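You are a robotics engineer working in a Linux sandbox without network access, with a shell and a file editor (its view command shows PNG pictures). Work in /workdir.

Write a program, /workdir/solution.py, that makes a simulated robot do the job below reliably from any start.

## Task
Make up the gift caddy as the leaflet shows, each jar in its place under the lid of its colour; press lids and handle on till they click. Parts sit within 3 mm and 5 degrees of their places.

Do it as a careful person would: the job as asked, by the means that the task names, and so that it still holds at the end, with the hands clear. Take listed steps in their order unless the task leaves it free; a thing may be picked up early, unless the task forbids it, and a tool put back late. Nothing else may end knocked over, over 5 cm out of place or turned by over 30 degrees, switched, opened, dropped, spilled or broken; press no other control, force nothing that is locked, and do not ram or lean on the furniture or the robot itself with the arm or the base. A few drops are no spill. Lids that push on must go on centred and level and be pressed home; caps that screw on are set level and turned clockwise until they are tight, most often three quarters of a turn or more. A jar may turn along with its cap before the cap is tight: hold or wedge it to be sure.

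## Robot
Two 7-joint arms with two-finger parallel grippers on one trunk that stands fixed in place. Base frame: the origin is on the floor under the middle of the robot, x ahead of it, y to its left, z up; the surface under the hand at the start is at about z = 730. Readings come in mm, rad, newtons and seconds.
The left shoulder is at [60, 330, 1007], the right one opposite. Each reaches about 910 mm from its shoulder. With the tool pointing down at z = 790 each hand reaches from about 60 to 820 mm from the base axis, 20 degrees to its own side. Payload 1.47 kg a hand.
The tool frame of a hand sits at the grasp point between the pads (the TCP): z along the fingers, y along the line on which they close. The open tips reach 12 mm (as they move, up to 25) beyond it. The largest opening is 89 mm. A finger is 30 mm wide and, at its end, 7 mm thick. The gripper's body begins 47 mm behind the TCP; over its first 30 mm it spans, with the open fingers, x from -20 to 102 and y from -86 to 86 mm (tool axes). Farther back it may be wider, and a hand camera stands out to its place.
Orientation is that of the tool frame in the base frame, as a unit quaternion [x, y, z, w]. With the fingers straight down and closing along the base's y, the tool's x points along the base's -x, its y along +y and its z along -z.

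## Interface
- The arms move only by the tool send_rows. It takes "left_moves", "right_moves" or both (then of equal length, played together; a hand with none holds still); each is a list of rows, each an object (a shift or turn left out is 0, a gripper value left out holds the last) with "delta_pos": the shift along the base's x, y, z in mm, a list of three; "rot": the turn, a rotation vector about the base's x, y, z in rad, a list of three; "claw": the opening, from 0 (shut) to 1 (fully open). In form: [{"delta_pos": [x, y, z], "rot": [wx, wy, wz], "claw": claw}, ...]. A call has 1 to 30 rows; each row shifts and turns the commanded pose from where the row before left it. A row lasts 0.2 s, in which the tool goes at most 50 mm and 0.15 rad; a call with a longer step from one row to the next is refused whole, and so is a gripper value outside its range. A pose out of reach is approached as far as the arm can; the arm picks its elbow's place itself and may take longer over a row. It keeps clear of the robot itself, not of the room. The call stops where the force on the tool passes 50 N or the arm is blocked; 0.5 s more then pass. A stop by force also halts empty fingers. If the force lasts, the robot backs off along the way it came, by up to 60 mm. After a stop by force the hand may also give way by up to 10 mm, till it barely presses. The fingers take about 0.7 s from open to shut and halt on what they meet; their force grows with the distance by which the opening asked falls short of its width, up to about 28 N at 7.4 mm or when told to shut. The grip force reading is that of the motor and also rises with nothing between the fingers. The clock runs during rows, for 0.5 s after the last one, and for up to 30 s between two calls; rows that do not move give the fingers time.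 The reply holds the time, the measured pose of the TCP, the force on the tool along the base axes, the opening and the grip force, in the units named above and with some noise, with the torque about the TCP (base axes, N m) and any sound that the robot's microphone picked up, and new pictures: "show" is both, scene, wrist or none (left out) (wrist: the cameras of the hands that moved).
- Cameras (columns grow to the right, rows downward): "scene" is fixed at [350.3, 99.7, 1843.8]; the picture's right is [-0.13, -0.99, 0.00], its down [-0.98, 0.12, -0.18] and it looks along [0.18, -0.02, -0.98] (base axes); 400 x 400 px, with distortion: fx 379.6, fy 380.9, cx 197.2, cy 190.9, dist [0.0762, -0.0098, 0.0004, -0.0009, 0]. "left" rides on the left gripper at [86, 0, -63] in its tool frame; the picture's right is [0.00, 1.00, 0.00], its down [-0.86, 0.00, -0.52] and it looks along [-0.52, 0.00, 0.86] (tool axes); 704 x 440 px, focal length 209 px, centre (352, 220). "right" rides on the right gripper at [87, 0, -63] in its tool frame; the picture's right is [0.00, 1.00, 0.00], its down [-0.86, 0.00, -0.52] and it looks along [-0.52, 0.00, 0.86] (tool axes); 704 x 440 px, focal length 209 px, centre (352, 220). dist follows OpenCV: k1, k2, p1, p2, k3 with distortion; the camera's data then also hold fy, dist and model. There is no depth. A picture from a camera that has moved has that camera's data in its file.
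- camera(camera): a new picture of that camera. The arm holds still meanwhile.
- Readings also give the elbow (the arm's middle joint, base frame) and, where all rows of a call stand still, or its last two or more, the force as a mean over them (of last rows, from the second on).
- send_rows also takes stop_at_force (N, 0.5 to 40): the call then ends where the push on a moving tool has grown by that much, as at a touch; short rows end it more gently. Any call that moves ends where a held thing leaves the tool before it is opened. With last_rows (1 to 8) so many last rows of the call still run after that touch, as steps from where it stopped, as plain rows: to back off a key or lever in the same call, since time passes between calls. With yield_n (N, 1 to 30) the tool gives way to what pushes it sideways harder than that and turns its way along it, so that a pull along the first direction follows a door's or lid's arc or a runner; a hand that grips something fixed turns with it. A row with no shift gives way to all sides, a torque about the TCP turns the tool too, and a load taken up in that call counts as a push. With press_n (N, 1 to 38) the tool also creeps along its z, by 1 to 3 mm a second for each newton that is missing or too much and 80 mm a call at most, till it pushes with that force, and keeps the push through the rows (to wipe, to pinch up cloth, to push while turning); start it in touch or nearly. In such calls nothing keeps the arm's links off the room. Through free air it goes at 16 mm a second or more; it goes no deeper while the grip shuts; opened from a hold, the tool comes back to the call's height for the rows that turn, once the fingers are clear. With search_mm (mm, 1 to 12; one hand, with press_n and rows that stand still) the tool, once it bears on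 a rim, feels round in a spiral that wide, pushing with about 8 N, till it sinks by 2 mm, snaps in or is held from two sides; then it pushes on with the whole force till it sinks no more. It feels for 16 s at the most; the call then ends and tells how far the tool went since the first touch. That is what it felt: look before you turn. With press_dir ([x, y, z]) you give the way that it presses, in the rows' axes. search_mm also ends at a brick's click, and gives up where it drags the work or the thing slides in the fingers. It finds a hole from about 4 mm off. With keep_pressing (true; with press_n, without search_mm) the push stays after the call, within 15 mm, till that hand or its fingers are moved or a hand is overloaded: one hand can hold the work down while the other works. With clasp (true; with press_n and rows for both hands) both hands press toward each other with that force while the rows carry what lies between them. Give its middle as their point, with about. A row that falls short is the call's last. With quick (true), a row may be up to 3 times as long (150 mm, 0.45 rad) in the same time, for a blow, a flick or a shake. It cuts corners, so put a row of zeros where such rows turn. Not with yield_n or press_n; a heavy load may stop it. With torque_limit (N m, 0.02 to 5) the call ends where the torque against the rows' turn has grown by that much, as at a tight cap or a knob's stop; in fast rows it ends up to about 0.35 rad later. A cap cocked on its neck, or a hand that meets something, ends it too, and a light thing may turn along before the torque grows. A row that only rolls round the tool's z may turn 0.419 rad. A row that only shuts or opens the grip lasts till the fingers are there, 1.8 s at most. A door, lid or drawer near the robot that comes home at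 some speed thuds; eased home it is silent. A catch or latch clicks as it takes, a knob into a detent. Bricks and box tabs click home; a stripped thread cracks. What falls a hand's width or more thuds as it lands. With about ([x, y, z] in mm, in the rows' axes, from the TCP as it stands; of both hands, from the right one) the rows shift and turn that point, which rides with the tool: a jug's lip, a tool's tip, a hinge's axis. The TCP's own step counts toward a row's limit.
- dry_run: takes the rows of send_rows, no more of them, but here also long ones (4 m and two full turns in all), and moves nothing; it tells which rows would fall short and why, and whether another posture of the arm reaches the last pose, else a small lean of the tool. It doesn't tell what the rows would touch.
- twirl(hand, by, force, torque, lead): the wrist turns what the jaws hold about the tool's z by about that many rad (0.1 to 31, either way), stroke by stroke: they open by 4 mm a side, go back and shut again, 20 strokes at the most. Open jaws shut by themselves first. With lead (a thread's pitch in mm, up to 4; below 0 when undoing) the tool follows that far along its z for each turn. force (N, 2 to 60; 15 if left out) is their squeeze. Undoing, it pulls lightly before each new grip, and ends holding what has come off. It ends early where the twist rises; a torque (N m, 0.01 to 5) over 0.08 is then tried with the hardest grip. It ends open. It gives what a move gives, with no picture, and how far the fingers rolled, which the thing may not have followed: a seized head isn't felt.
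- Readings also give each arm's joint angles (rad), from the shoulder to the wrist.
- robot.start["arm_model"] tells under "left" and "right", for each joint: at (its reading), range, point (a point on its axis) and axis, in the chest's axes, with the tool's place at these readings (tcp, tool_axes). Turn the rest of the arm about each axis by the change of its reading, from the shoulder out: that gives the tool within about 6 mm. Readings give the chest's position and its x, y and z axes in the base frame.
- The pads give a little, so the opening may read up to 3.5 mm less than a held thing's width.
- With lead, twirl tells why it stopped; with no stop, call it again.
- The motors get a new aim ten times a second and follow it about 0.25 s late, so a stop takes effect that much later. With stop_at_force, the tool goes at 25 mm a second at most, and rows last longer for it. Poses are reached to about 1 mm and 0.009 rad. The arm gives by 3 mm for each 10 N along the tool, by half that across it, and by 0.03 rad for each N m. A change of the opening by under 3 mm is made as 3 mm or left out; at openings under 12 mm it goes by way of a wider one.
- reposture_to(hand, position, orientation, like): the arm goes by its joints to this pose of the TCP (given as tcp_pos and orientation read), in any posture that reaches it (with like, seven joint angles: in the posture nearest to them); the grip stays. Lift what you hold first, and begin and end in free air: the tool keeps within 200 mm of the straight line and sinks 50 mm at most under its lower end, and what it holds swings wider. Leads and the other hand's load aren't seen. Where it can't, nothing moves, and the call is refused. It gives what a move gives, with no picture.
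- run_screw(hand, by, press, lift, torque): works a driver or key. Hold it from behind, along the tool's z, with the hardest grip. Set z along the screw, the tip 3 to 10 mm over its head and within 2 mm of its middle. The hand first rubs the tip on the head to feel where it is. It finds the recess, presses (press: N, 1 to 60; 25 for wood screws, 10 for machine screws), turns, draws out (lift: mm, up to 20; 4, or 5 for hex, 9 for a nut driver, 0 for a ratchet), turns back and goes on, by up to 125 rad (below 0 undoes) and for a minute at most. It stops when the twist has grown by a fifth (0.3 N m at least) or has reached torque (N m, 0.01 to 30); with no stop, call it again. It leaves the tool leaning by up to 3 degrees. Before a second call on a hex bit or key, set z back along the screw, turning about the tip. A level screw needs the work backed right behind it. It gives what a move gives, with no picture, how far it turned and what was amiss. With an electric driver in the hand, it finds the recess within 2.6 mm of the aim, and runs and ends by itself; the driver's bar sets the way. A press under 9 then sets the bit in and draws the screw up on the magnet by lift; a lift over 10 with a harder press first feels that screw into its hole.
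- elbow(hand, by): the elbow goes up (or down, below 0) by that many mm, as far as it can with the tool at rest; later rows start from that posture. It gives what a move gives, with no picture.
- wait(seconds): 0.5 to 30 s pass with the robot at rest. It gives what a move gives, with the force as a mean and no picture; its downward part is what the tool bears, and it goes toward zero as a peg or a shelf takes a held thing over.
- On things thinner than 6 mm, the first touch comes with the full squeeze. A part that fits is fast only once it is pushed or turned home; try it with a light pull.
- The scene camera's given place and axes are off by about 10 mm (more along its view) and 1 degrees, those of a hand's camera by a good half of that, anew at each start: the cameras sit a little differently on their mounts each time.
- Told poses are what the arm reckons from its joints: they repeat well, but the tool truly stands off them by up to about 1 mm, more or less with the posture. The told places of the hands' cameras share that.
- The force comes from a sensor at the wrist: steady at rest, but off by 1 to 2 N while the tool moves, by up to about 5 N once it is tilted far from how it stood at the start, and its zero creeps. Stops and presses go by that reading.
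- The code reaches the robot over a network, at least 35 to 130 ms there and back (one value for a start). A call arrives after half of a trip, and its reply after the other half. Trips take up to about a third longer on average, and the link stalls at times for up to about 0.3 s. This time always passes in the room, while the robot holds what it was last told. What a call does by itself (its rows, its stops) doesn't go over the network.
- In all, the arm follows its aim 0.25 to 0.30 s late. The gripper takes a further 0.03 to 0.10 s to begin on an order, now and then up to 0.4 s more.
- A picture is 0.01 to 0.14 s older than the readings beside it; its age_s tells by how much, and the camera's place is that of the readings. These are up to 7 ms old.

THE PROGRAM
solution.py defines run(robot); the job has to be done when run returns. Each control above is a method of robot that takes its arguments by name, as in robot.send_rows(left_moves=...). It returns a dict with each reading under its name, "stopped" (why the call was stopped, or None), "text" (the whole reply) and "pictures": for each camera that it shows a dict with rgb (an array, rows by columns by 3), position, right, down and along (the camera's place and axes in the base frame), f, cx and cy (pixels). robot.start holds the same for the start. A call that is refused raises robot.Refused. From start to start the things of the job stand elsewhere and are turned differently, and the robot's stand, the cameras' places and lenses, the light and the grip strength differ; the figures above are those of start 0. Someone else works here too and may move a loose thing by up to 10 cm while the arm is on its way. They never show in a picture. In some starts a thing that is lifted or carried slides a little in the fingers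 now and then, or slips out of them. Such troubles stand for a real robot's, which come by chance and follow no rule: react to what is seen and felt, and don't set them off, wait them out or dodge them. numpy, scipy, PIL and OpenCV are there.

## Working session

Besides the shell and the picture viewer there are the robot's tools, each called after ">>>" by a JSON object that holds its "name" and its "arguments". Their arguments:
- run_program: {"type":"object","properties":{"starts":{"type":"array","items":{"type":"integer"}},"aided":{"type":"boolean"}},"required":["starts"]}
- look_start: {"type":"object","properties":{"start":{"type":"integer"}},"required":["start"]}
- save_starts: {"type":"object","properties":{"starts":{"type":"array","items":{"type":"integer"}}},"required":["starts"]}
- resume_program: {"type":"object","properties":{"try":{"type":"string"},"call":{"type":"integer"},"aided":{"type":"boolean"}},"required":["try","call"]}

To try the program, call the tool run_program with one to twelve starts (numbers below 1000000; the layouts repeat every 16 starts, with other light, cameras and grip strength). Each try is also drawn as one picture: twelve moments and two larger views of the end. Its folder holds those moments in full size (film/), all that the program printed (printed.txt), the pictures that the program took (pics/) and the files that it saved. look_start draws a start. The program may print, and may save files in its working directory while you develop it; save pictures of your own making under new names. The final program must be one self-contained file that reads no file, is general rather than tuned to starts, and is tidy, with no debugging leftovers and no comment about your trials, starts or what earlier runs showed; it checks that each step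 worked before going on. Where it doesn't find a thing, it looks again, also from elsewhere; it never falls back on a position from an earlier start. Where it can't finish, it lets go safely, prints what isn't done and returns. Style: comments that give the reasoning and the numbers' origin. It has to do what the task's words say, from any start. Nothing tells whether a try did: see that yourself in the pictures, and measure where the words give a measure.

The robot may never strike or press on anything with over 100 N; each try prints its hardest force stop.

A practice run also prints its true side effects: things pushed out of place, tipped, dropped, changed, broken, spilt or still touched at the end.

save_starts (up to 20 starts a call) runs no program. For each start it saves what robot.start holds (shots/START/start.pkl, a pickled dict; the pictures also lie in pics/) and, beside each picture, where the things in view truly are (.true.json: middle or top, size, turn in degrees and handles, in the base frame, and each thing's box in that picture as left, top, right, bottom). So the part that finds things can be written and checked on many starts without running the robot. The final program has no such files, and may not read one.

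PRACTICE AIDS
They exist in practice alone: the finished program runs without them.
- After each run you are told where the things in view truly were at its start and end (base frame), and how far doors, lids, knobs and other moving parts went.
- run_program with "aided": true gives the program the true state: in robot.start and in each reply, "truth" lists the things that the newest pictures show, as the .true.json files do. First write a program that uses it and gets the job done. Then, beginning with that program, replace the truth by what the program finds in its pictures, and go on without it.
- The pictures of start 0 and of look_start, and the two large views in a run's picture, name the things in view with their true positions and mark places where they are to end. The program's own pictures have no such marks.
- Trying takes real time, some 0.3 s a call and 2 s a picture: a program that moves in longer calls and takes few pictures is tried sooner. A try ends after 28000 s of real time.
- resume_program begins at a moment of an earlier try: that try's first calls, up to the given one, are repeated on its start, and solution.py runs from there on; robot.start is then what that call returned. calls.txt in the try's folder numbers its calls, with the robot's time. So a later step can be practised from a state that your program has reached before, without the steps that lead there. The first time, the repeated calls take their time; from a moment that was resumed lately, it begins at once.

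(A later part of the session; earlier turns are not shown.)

>>> {"name": "look_start", "arguments": {"start": 4}}

```text
t: 0.0
left_tcp_pos: [467.2, 258.6, 990.9]
left_orientation: [0.0, 1.0, 0.0, 0.0]
left_force: [0.0, 0.0, 0.0]
left_wrist_torque: [0.0, 0.0, 0.0]
left_opening: 88.8
left_finger_force: 0.1
left_joint angles: [0.7, -0.23, -0.487, 2.185, -0.117, 1.164, -2.871]
left_elbow: [59.0, 362.8, 1303.0]
right_tcp_pos: [366.5, -138.6, 1077.2]
right_orientation: [0.0, 1.0, 0.0, 0.0]
right_force: [0.0, 0.0, 0.0]
right_wrist_torque: [0.0, 0.0, 0.0]
right_opening: 88.8
right_finger_force: 0.1
right_joint angles: [1.056, -0.436, -0.391, 2.112, -0.164, 1.438, -2.423]
right_elbow: [38.0, -410.0, 1293.1]
chest position: [-0.1, -0.0, 1007.0]
chest axes: [[1.0, -0.0002, 0.0], [0.0002, 1.0, 0.0], [0.0, 0.0, 1.0]]
pictures: runs/002_start4/pics/000_scene.png, runs/002_start4/pics/000_right.png, runs/002_start4/pics/000_left.png
```

```bash
cd /workdir; python3 -c "
from PIL import Image
im=Image.open('shots/4/pics/000_scene.png').resize((1400,1400),Image.LANCZOS); im.save('v/s4.png')
im=Image.open('runs/002_start4/pics/000_scene.png').resize((1200,1200),Image.LANCZOS); im.save('v/s4m.png')
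"
```

```text
(no output)
```

View /workdir/v/s4.png

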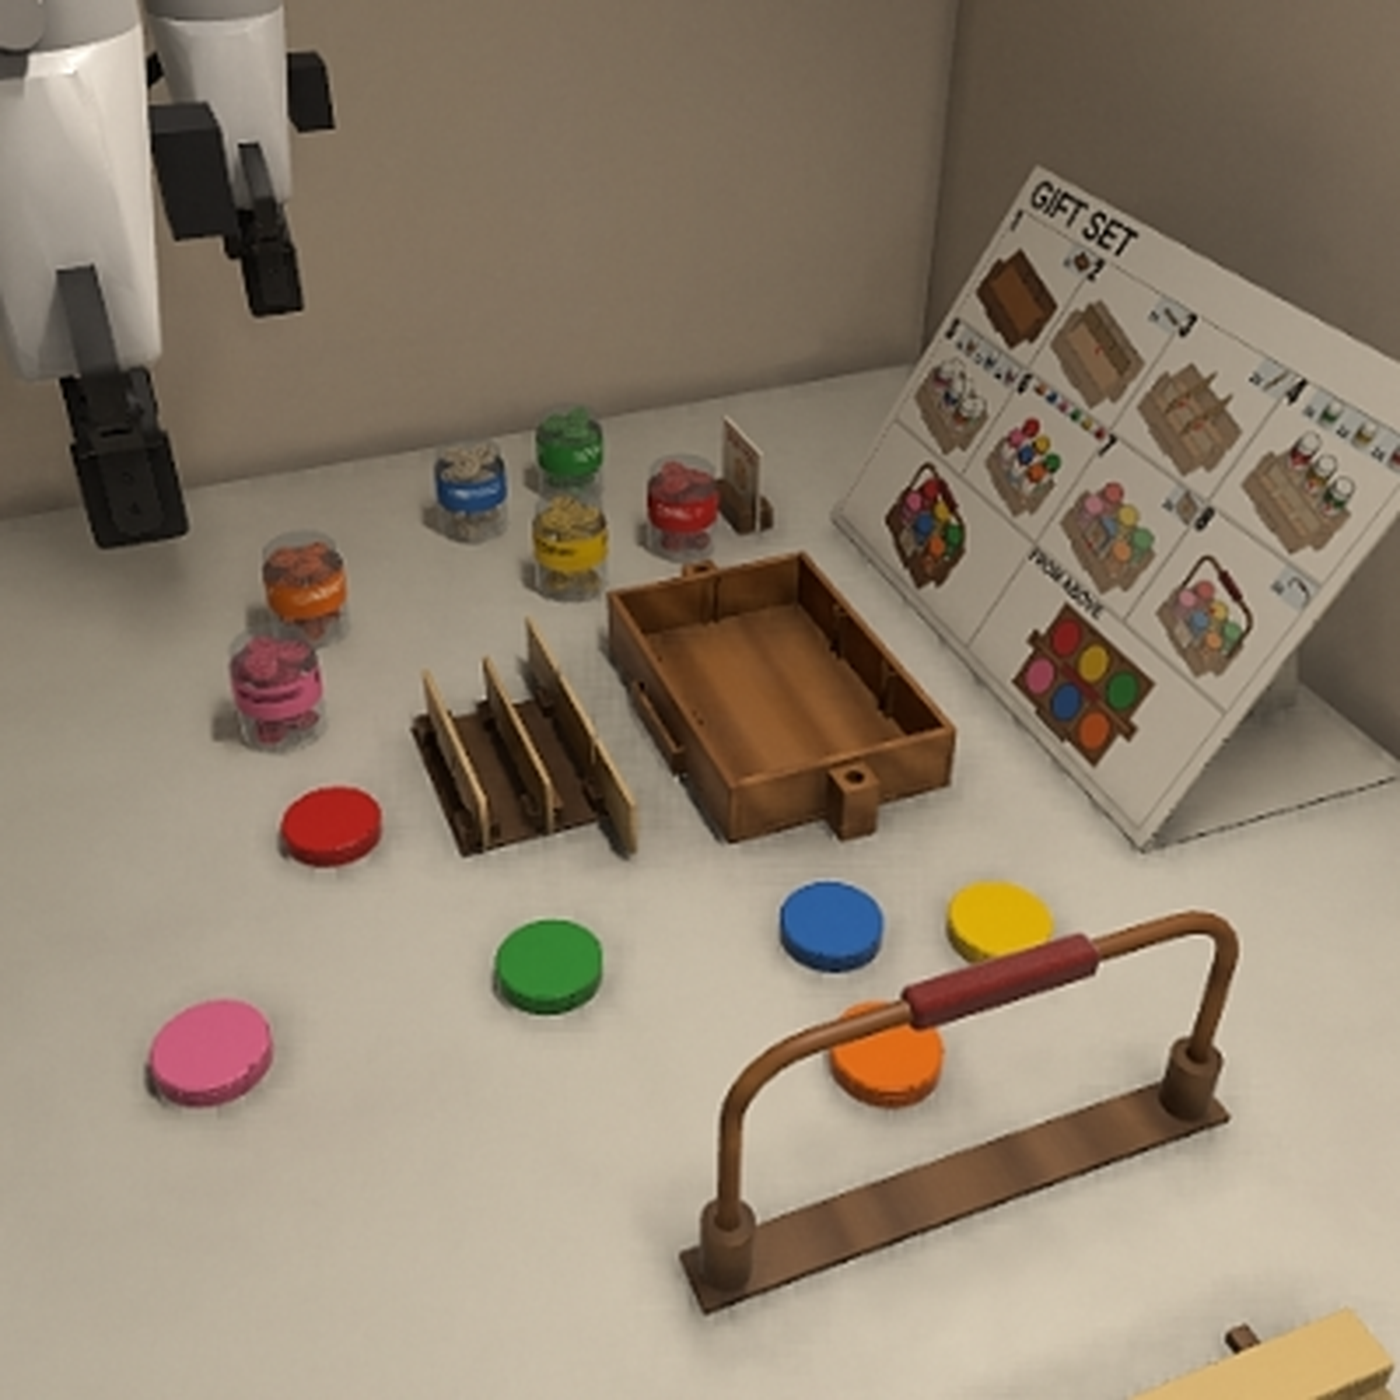

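View /workdir/runs/002_start4/pics/000_left.png

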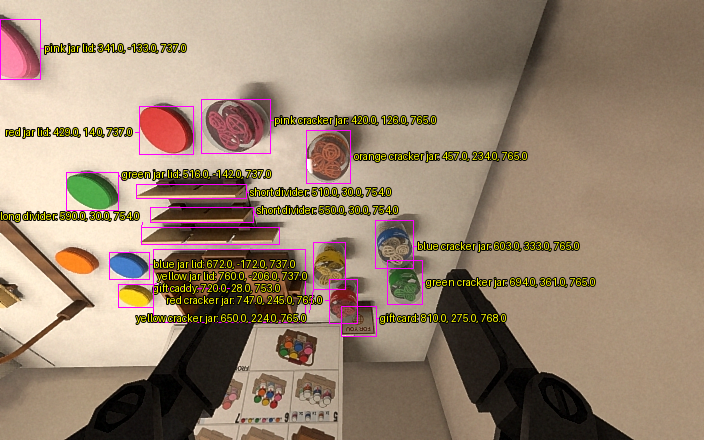

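```bash
cd /workdir; cat > common.py <<'E'
import numpy as np, pickle, cv2
from scipy.spatial.transform import Rotation as Rot
DOWN=np.array([[-1.,0,0],[0,1,0],[0,0,-1]])
def rz(a): return Rot.from_euler('z',a,degrees=True).as_matrix()
def ry(a): return Rot.from_euler('y',a,degrees=True).as_matrix()
def rx(a): return Rot.from_euler('x',a,degrees=True).as_matrix()
class Bot:
    def __init__(s,robot):
        s.r=robot; s.last=robot.start; s.n=0; s.log=[]
    def pose(s,h):
        return np.array(s.last[h+'_tcp_pos'],float), Rot.from_quat(s.last[h+'_orientation']).as_matrix()
    def move(s,h,p,R=None,claw=None,step=40,astep=0.12,**kw):
        p0,R0=s.pose(h)
        if R is None: R=R0
        d=np.array(p,float)-p0; w=Rot.from_matrix(R@R0.T).as_rotvec()
        n=int(max(1,np.ceil(np.linalg.norm(d)/step),np.ceil(np.linalg.norm(w)/astep)))
        row={'delta_pos':list(d/n),'rot':list(w/n)}
        if claw is not None: row['claw']=claw
        while n>0:
            k=min(n,30); n-=k
            s.last=s.r.send_rows(**{h+'_moves':[row]*k},**kw)
            if s.last['stopped']: print('STOPPED',s.last['stopped']); break
        p1,R1=s.pose(h)
        print(h,'to',np.round(p,1),'err',np.round(p1-p,1),np.round(np.degrees(Rot.from_matrix(R1@R.T).as_rotvec()),2),'F',s.last[h+'_force'],'q',s.last[h+'_joint angles'])
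        return s.last
    def snap(s,h,name):
        r=s.r.camera(camera=h)
        pic=dict(r['pictures'][h]); 
        if h!='scene':
            pic['tcp']=r.get(h+'_tcp_pos',s.last[h+'_tcp_pos']); pic['quat']=r.get(h+'_orientation',s.last[h+'_orientation'])
        pic['truth']=r.get('truth'); pic['hand']=h
        pickle.dump(pic,open(f'snap_{s.n:03d}_{name}.pkl','wb')); s.n+=1
        return r
    def look(s,h,name,target,dist,yaw=0,pitch=0,**kw):
        # put camera axis through target at distance dist; pitch>0 tilts tool forward
        R=rz(yaw)@ry(-pitch)@DOWN
        cam=np.array(target,float)-dist*R@np.array([-0.5165,0,0.8563])
        p=cam-R@np.array([86,0,-63.])
        s.move(h,p,R,**kw)
        return s.snap(h,name)
E
cat common.py > solution.py; cat >> solution.py <<'E'
def run(robot):
    b=Bot(robot)
    b.move('right',[450,-330,1050],DOWN)
    print(b.last['text'])
    r=b.look('left','leaf',[900,110,880],260,0,25)
    print(r.keys()); print(r['text'])
    b.look('left','leafA',[920,200,900],170,0,25)
    b.look('left','leafB',[920,40,900],170,0,25)
    b.look('left','leafC',[870,200,810],160,0,20)
    b.look('left','leafD',[870,40,810],160,0,20)
    b.look('left','caddy',[700,80,750],200,0,0)
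    b.look('left','caddy2',[700,80,750],170,0,-20)
    b.look('left','rack',[540,80,750],170,0,0)
    b.look('left','card',[790,325,770],170,0,10)
    b.look('left','jars',[560,330,770],230,0,-10)
    b.move('left',[450,330,1050],DOWN)
    b.look('right','handle',[650,-310,800],230,0,0)
    b.look('right','handle2',[650,-300,800],230,-70,10)
    b.look('right','lid',[590,-104,740],150,0,0)
    b.move('right',[450,-330,1050],DOWN)
E
```

```text
(no output)
```

>>> {"name": "run_program", "arguments": {"starts": [0], "aided": true}}

```text
start 0: the program ran to its end; ended at 34 s after 29 calls; force stops 0; side effects: none; picture: runs/003_start0/film.png
truly, at the start (base frame, mm): gift caddy middle [716.0, 80.0, 753.0], turned -90.0 degrees; long divider middle [590.0, 80.0, 754.0], turned -90.0 degrees; short divider middle [510.0, 80.0, 754.0], turned -90.0 degrees; short divider middle [550.0, 80.0, 754.0], turned -90.0 degrees; red cracker jar middle [742.0, 268.0, 765.0], turned 173.0 degrees; yellow cracker jar middle [538.0, 293.0, 765.0], turned -156.0 degrees; green cracker jar middle [659.0, 391.0, 765.0], turned 43.0 degrees; pink cracker jar middle [633.0, 262.0, 765.0], turned 178.0 degrees; blue cracker jar middle [431.0, 234.0, 765.0], turned -166.0 degrees; orange cracker jar middle [491.0, 425.0, 765.0], turned -156.0 degrees; gift card middle [810.0, 325.0, 768.0], turned -90.0 degrees; red jar lid middle [449.0, -240.0, 737.0], turned -152.0 degrees; yellow jar lid middle [844.0, -209.0, 737.0], turned 31.0 degrees; green jar lid middle [594.0, -104.0, 737.0], turned -96.0 degrees; pink jar lid middle [408.0, -28.0, 737.0], turned 45.0 degrees; blue jar lid middle [723.0, -121.0, 737.0], turned -73.0 degrees
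truly, at the end (base frame, mm): gift caddy middle [716.0, 80.0, 753.0], turned -90.0 degrees; long divider middle [590.0, 80.0, 754.0], turned -90.0 degrees; short divider middle [510.0, 80.0, 754.0], turned -90.0 degrees; short divider middle [550.0, 80.0, 754.0], turned -90.0 degrees; red cracker jar middle [742.0, 268.0, 765.0], turned 173.0 degrees; yellow cracker jar middle [538.0, 293.0, 765.0], turned -156.0 degrees; green cracker jar middle [659.0, 391.0, 765.0], turned 43.0 degrees; pink cracker jar middle [633.0, 262.0, 765.0], turned 178.0 degrees; blue cracker jar middle [431.0, 234.0, 765.0], turned -166.0 degrees; orange cracker jar middle [491.0, 425.0, 765.0], turned -156.0 degrees; gift card middle [810.0, 325.0, 768.0], turned -90.0 degrees; red jar lid middle [449.0, -240.0, 737.0], turned -152.0 degrees; yellow jar lid middle [844.0, -209.0, 737.0], turned 31.0 degrees; green jar lid middle [594.0, -104.0, 737.0], turned -96.0 degrees; pink jar lid middle [408.0, -28.0, 737.0], turned 45.0 degrees; blue jar lid middle [723.0, -121.0, 737.0], turned -73.0 degrees
 a turn about the tool's z of: [6.109, -1.047]
chest position: [-0.1, 0.1, 1007.1]
chest axes: [[1.0, -0.0001, 0.0001], [0.0001, 1.0, 0.0], [-0.0001, 0.0, 1.0]]
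left to [ 788.8  110.  1004.3] err [ 0.3  0.2 -0.9] [ 0.05 -0.07 -0.22] F [-0.3, 0.3, -0.3] q [0.661, 0.857, -0.661, 0.965, 0.422, 1.021, -2.993]
dict_keys(['stopped', 'text', 'taken', 'truth', 'pictures'])
taken
left to [883.5 200.  974.1] err [-46.9 -42.6  13.7] [ 0.02 -0.07 -0.11] F [-0.3, 0.2, -0.1] q [0.361, 1.134, -0.536, 0.428, 0.417, 1.201, -2.986]
left to [883.5  40.  974.1] err [-47.  116.1  13.7] [ 0.02 -0.07 -0.11] F [-0.3, 0.6, -0.2] q [0.358, 1.134, -0.518, 0.426, 0.4, 1.201, -2.981]
left to [847.8 200.  880.7] err [-0.3 -1.5  2.2] [ 0.11 -0.04  0.02] F [-0.4, 0.6, 0.3] q [0.253, 1.293, -0.389, 0.372, 0.33, 1.154, -3.016]
left to [847.8  40.  880.7] err [-1.600e+00  1.502e+02  1.000e-01] [ 0.23 -0.04  0.04] F [-0.1, 0.2, 0.1] q [0.264, 1.269, -0.33, 0.421, 0.262, 1.126, -2.995]
left to [682.7  80.  858.3] err [-1.2 -0.1 -0.9] [-0.11  0.11  0.23] F [0.1, 0.1, -0.3] q [0.478, 0.82, -0.157, 1.164, 0.127, 1.166, -2.819]
left to [726.5  80.  828.2] err [-27.8   0.6  18.4] [ -0.41 -12.55   0.31] F [0.5, -0.3, -0.1] q [0.387, 1.164, -0.115, 0.559, 0.155, 1.545, -2.817]
left to [538.2  80.  832.6] err [0.7 0.  0.3] [ 0.23  0.   -0.34] F [0.3, 0.2, 0.1] q [0.648, 0.401, -0.178, 1.925, 0.089, 0.824, -2.724]
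left to [773.9 325.  851. ] err [-0.2 -1.3 -0. ] [-0.03  0.13  0.34] F [-0.1, 0.4, -0.2] q [-0.082, 0.855, 0.147, 1.171, -0.138, 0.955, -3.06]
left to [551.  330.  907.6] err [ 0.6  0.7 -0.8] [ 0.09 -0.02 -0.24] F [0.4, 0.0, -0.1] q [-0.363, 0.284, 0.401, 1.855, -0.115, 1.201, -3.061]
STOPPED stopped in row 5 (left hand): the arm was blocked; the commanded pose is now the measured one
left to [ 450  330 1050] err [ 23.4  -4.1 -37.2] [ 0.92  2.29 -0.57] F [0.5, 0.3, 0.2] q [-1.993, 0.361, 2.152, 2.084, -0.318, 1.319, -2.868]
right to [ 617.2 -310.   933.9] err [-0.1  0.4  0.3] [0.11 0.23 0.  ] F [0.0, 0.3, -0.1] q [-0.969, 0.84, 1.4, 1.669, -0.841, 1.381, -2.581]
right to [ 631.  -247.8  926.2] err [ 0.8 -1.   0.3] [-0.17  0.18  0.17] F [-0.2, 0.1, 0.4] q [-0.639, 0.658, 1.108, 1.637, -0.794, 1.293, -1.274]
right to [ 598.5 -104.   805.4] err [ 0.6  1.  -0.5] [-0.23 -0.11  0.  ] F [-0.2, 0.2, -0.2] q [-0.463, 1.018, 1.169, 1.665, -1.012, 1.183, -2.168]
right to [ 450 -330 1050] err [-0.8 -0.2 -0.1] [ 0.11 -0.34  0.  ] F [-0.2, 0.3, -0.3] q [-1.648, 0.881, 2.136, 2.059, -0.712, 1.634, -2.491]
```

```bash
cd /workdir; ls runs/003_start0 runs/003_start0/pics; head -c 2500 runs/003_start0/printed.txt; cat runs/003_start0/calls.txt | cut -c1-200 | head
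```

```text
runs/003_start0:
calls.txt
film
film.png
pics
printed.txt
snap_000_leaf.pkl
snap_001_leafA.pkl
snap_002_leafB.pkl
snap_003_leafC.pkl
snap_004_leafD.pkl
snap_005_caddy.pkl
snap_006_caddy2.pkl
snap_007_rack.pkl
snap_008_card.pkl
snap_009_jars.pkl
snap_010_handle.pkl
snap_011_handle2.pkl
snap_012_lid.pkl
solution.py

runs/003_start0/pics:
000_left.json
000_left.png
000_right.json
000_right.png
000_scene.json
000_scene.png
003_left.json
003_left.png
006_left.json
006_left.png
008_left.json
008_left.png
010_left.json
010_left.png
012_left.json
012_left.png
015_left.json
015_left.png
017_left.json
017_left.png
019_left.json
019_left.png
022_left.json
022_left.png
024_left.json
024_left.png
028_right.json
028_right.png
030_right.json
030_right.png
033_right.json
033_right.png
right to [ 450 -330 1050] err [ 0.1 -0.1 -0.3] [ 0.11 -0.23  0.  ] F [0.3, -0.1, 0.2] q [-1.682, 0.836, 2.136, 2.063, -0.679, 1.6, -2.524]
t: 1.6
left_tcp_pos: [461.9, 204.0, 1061.7]
left_orientation: [0.0, 1.0, 0.0, -0.001]
left_force: [0.2, -0.3, -0.2]
left_wrist_torque: [0.04, 0.04, -0.01]
left_opening: 88.8
left_finger_force: 0.0
left_joint angles: [1.182, -0.284, -0.764, 1.974, -0.199, 1.381, -2.665]
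left_elbow: [75.9, 385.9, 1299.0]
right_tcp_pos: [450.1, -330.1, 1049.7]
right_orientation: [0.0, 1.0, 0.001, 0.002]
right_force: [0.3, -0.1, 0.2]
right_wrist_torque: [0.0, 0.06, 0.0]
right_opening: 88.8
right_finger_force: 0.1
right_joint angles: [-1.682, 0.836, 2.136, 2.063, -0.679, 1.6, -2.524]
right_elbow: [82.0, -532.1, 1224.0]
right joints allow a turn about the tool's z of: [6.109, -1.047]
chest position: [-0.1, 0.1, 1007.1]
chest axes: [[1.0, -0.0001, 0.0001], [0.0001, 1.0, 0.0], [-0.0001, 0.0, 1.0]]
left to [ 788.8  110.  1004.3] err [ 0.3  0.2 -0.9] [ 0.05 -0.07 -0.22] F [-0.3, 0.3, -0.3] q [0.661, 0.857, -0.661, 0.965, 0.422, 1.021, -2.993]
dict_keys(['stopped', 'text', 'taken', 'truth', 'pictures'])
taken
left to [883.5 200.  974.1] err [-46.9 -42.6  13.7] [ 0.02 -0.07 -0.11] F [-0.3, 0.2, -0.1] q [0.361, 1.134, -0.536, 0.428, 0.417, 1.201, -2.986]
left to [883.5  40.  974.1] err [-47.  116.1  13.7] [ 0.02 -0.07 -0.11] F [-0.3, 0.6, -0.2] q [0.358, 1.134, -0.518, 0.426, 0.4, 1.201, -2.981]
left to [847.8 200.  880.7] err [-0.3 -1.5  2.2] [ 0.11 -0.04  0.02] F [-0.4, 0.6, 0.3] q [0.253, 1.293, -0.389, 0.372, 0.33, 1.154, -3.016]
left to [847.8  40.  880.7] err [-1.600e+00  1.502e+02  1.000e-01] [ 0.23 -0.04  0.04] F [-0.1, 0.2, 0.1] q [0.264, 1.269, -0.33, 0.421, 0.262, 1.126, -2.995]
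left to [682.7  80.  858.3] err [-1.2 -0.1 -0.9] [-0.11  0.11  0.23] F [0.1, 0.1, -0.3] q [0.478, 0.82, -0.157, 1.164, 0.127, 1.166, -2.819]
left to [726.5  80.  828.2] err [-27.8   0.6  18.4] [ -0.41 -12.55   0.31] F [0.5, -0.3, -0.1] q [0.387, 1.164, -0.115, 0.559, 0.155, 1.545, -2.817]
left to [538.2  80.  832.6] err [0.7 0.  0.3] [ 0.23  0.   -0.34] F [0.3, 0.2, 0.1] q [0.648, 0.401, -0.178, 1.925, 0.089, 0.824, -2.724]
left to [773.9 325.  851. ] err [-0.2 -1.3 -0. ] [-0.03  0.13  0.34] F [-0.1, 0.4, -0.2] q [-0.082, 0.855, 0.147, 1.171, -0.138, 0.955, -3.06]
left to [551.  330.  907.6] err [ 0.6  0.7 -0.8] [ 0.09 -0.02 -0.24] F [0.4, 0.0, -0.1] q [-0.363, 0.284, 0.401, 1.855, -0.115, 1.201, -3.061]
STOPPED stopped in row 5 (left hand): the arm was blocked; t1 1.6 s send_rows
2 4.3 s send_rows
3 4.3 s camera
4 5.8 s send_rows
5 5.8 s camera
6 6.7 s send_rows
7 6.7 s camera
8 8.0 s send_rows
9 8.0 s camera
10 9.1 s send_rows
```

View /workdir/runs/003_start0/film.png

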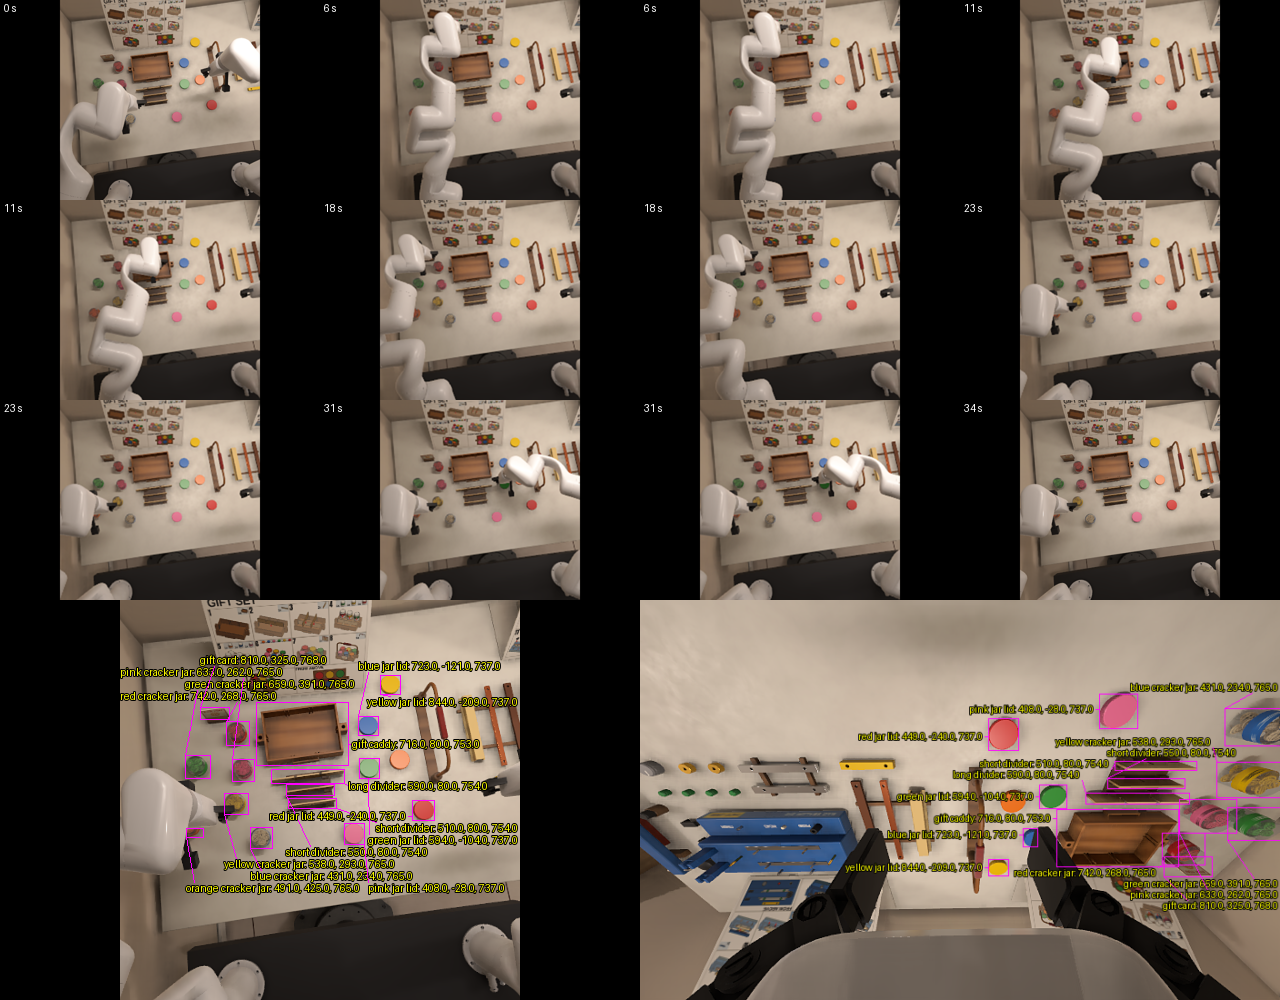

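```bash
cd /workdir; cat > show.py <<'E'
import sys,pickle,cv2,numpy as np
def load(f):
    return pickle.load(open(f,'rb'))
def show(f,out,scale=2,crop=None,flip=True,gain=1.0):
    im=load(f)['rgb'] if f.endswith('pkl') else cv2.imread(f)[...,::-1]
    if flip: im=im[::-1,::-1]
    if crop: im=im[crop[1]:crop[3],crop[0]:crop[2]]
    im=np.clip(im*gain,0,255).astype(np.uint8)
    im=cv2.resize(np.ascontiguousarray(im),None,fx=scale,fy=scale,interpolation=cv2.INTER_CUBIC)
    cv2.imwrite(out,im[...,::-1])
E
python3 -c "
from show import *
import glob
for f in sorted(glob.glob('runs/003_start0/snap*pkl')):
    show(f,'v/'+f.split('_')[-1][:-4]+'.png',2.2,gain=1.3)
"
```

```text
(no output)
```

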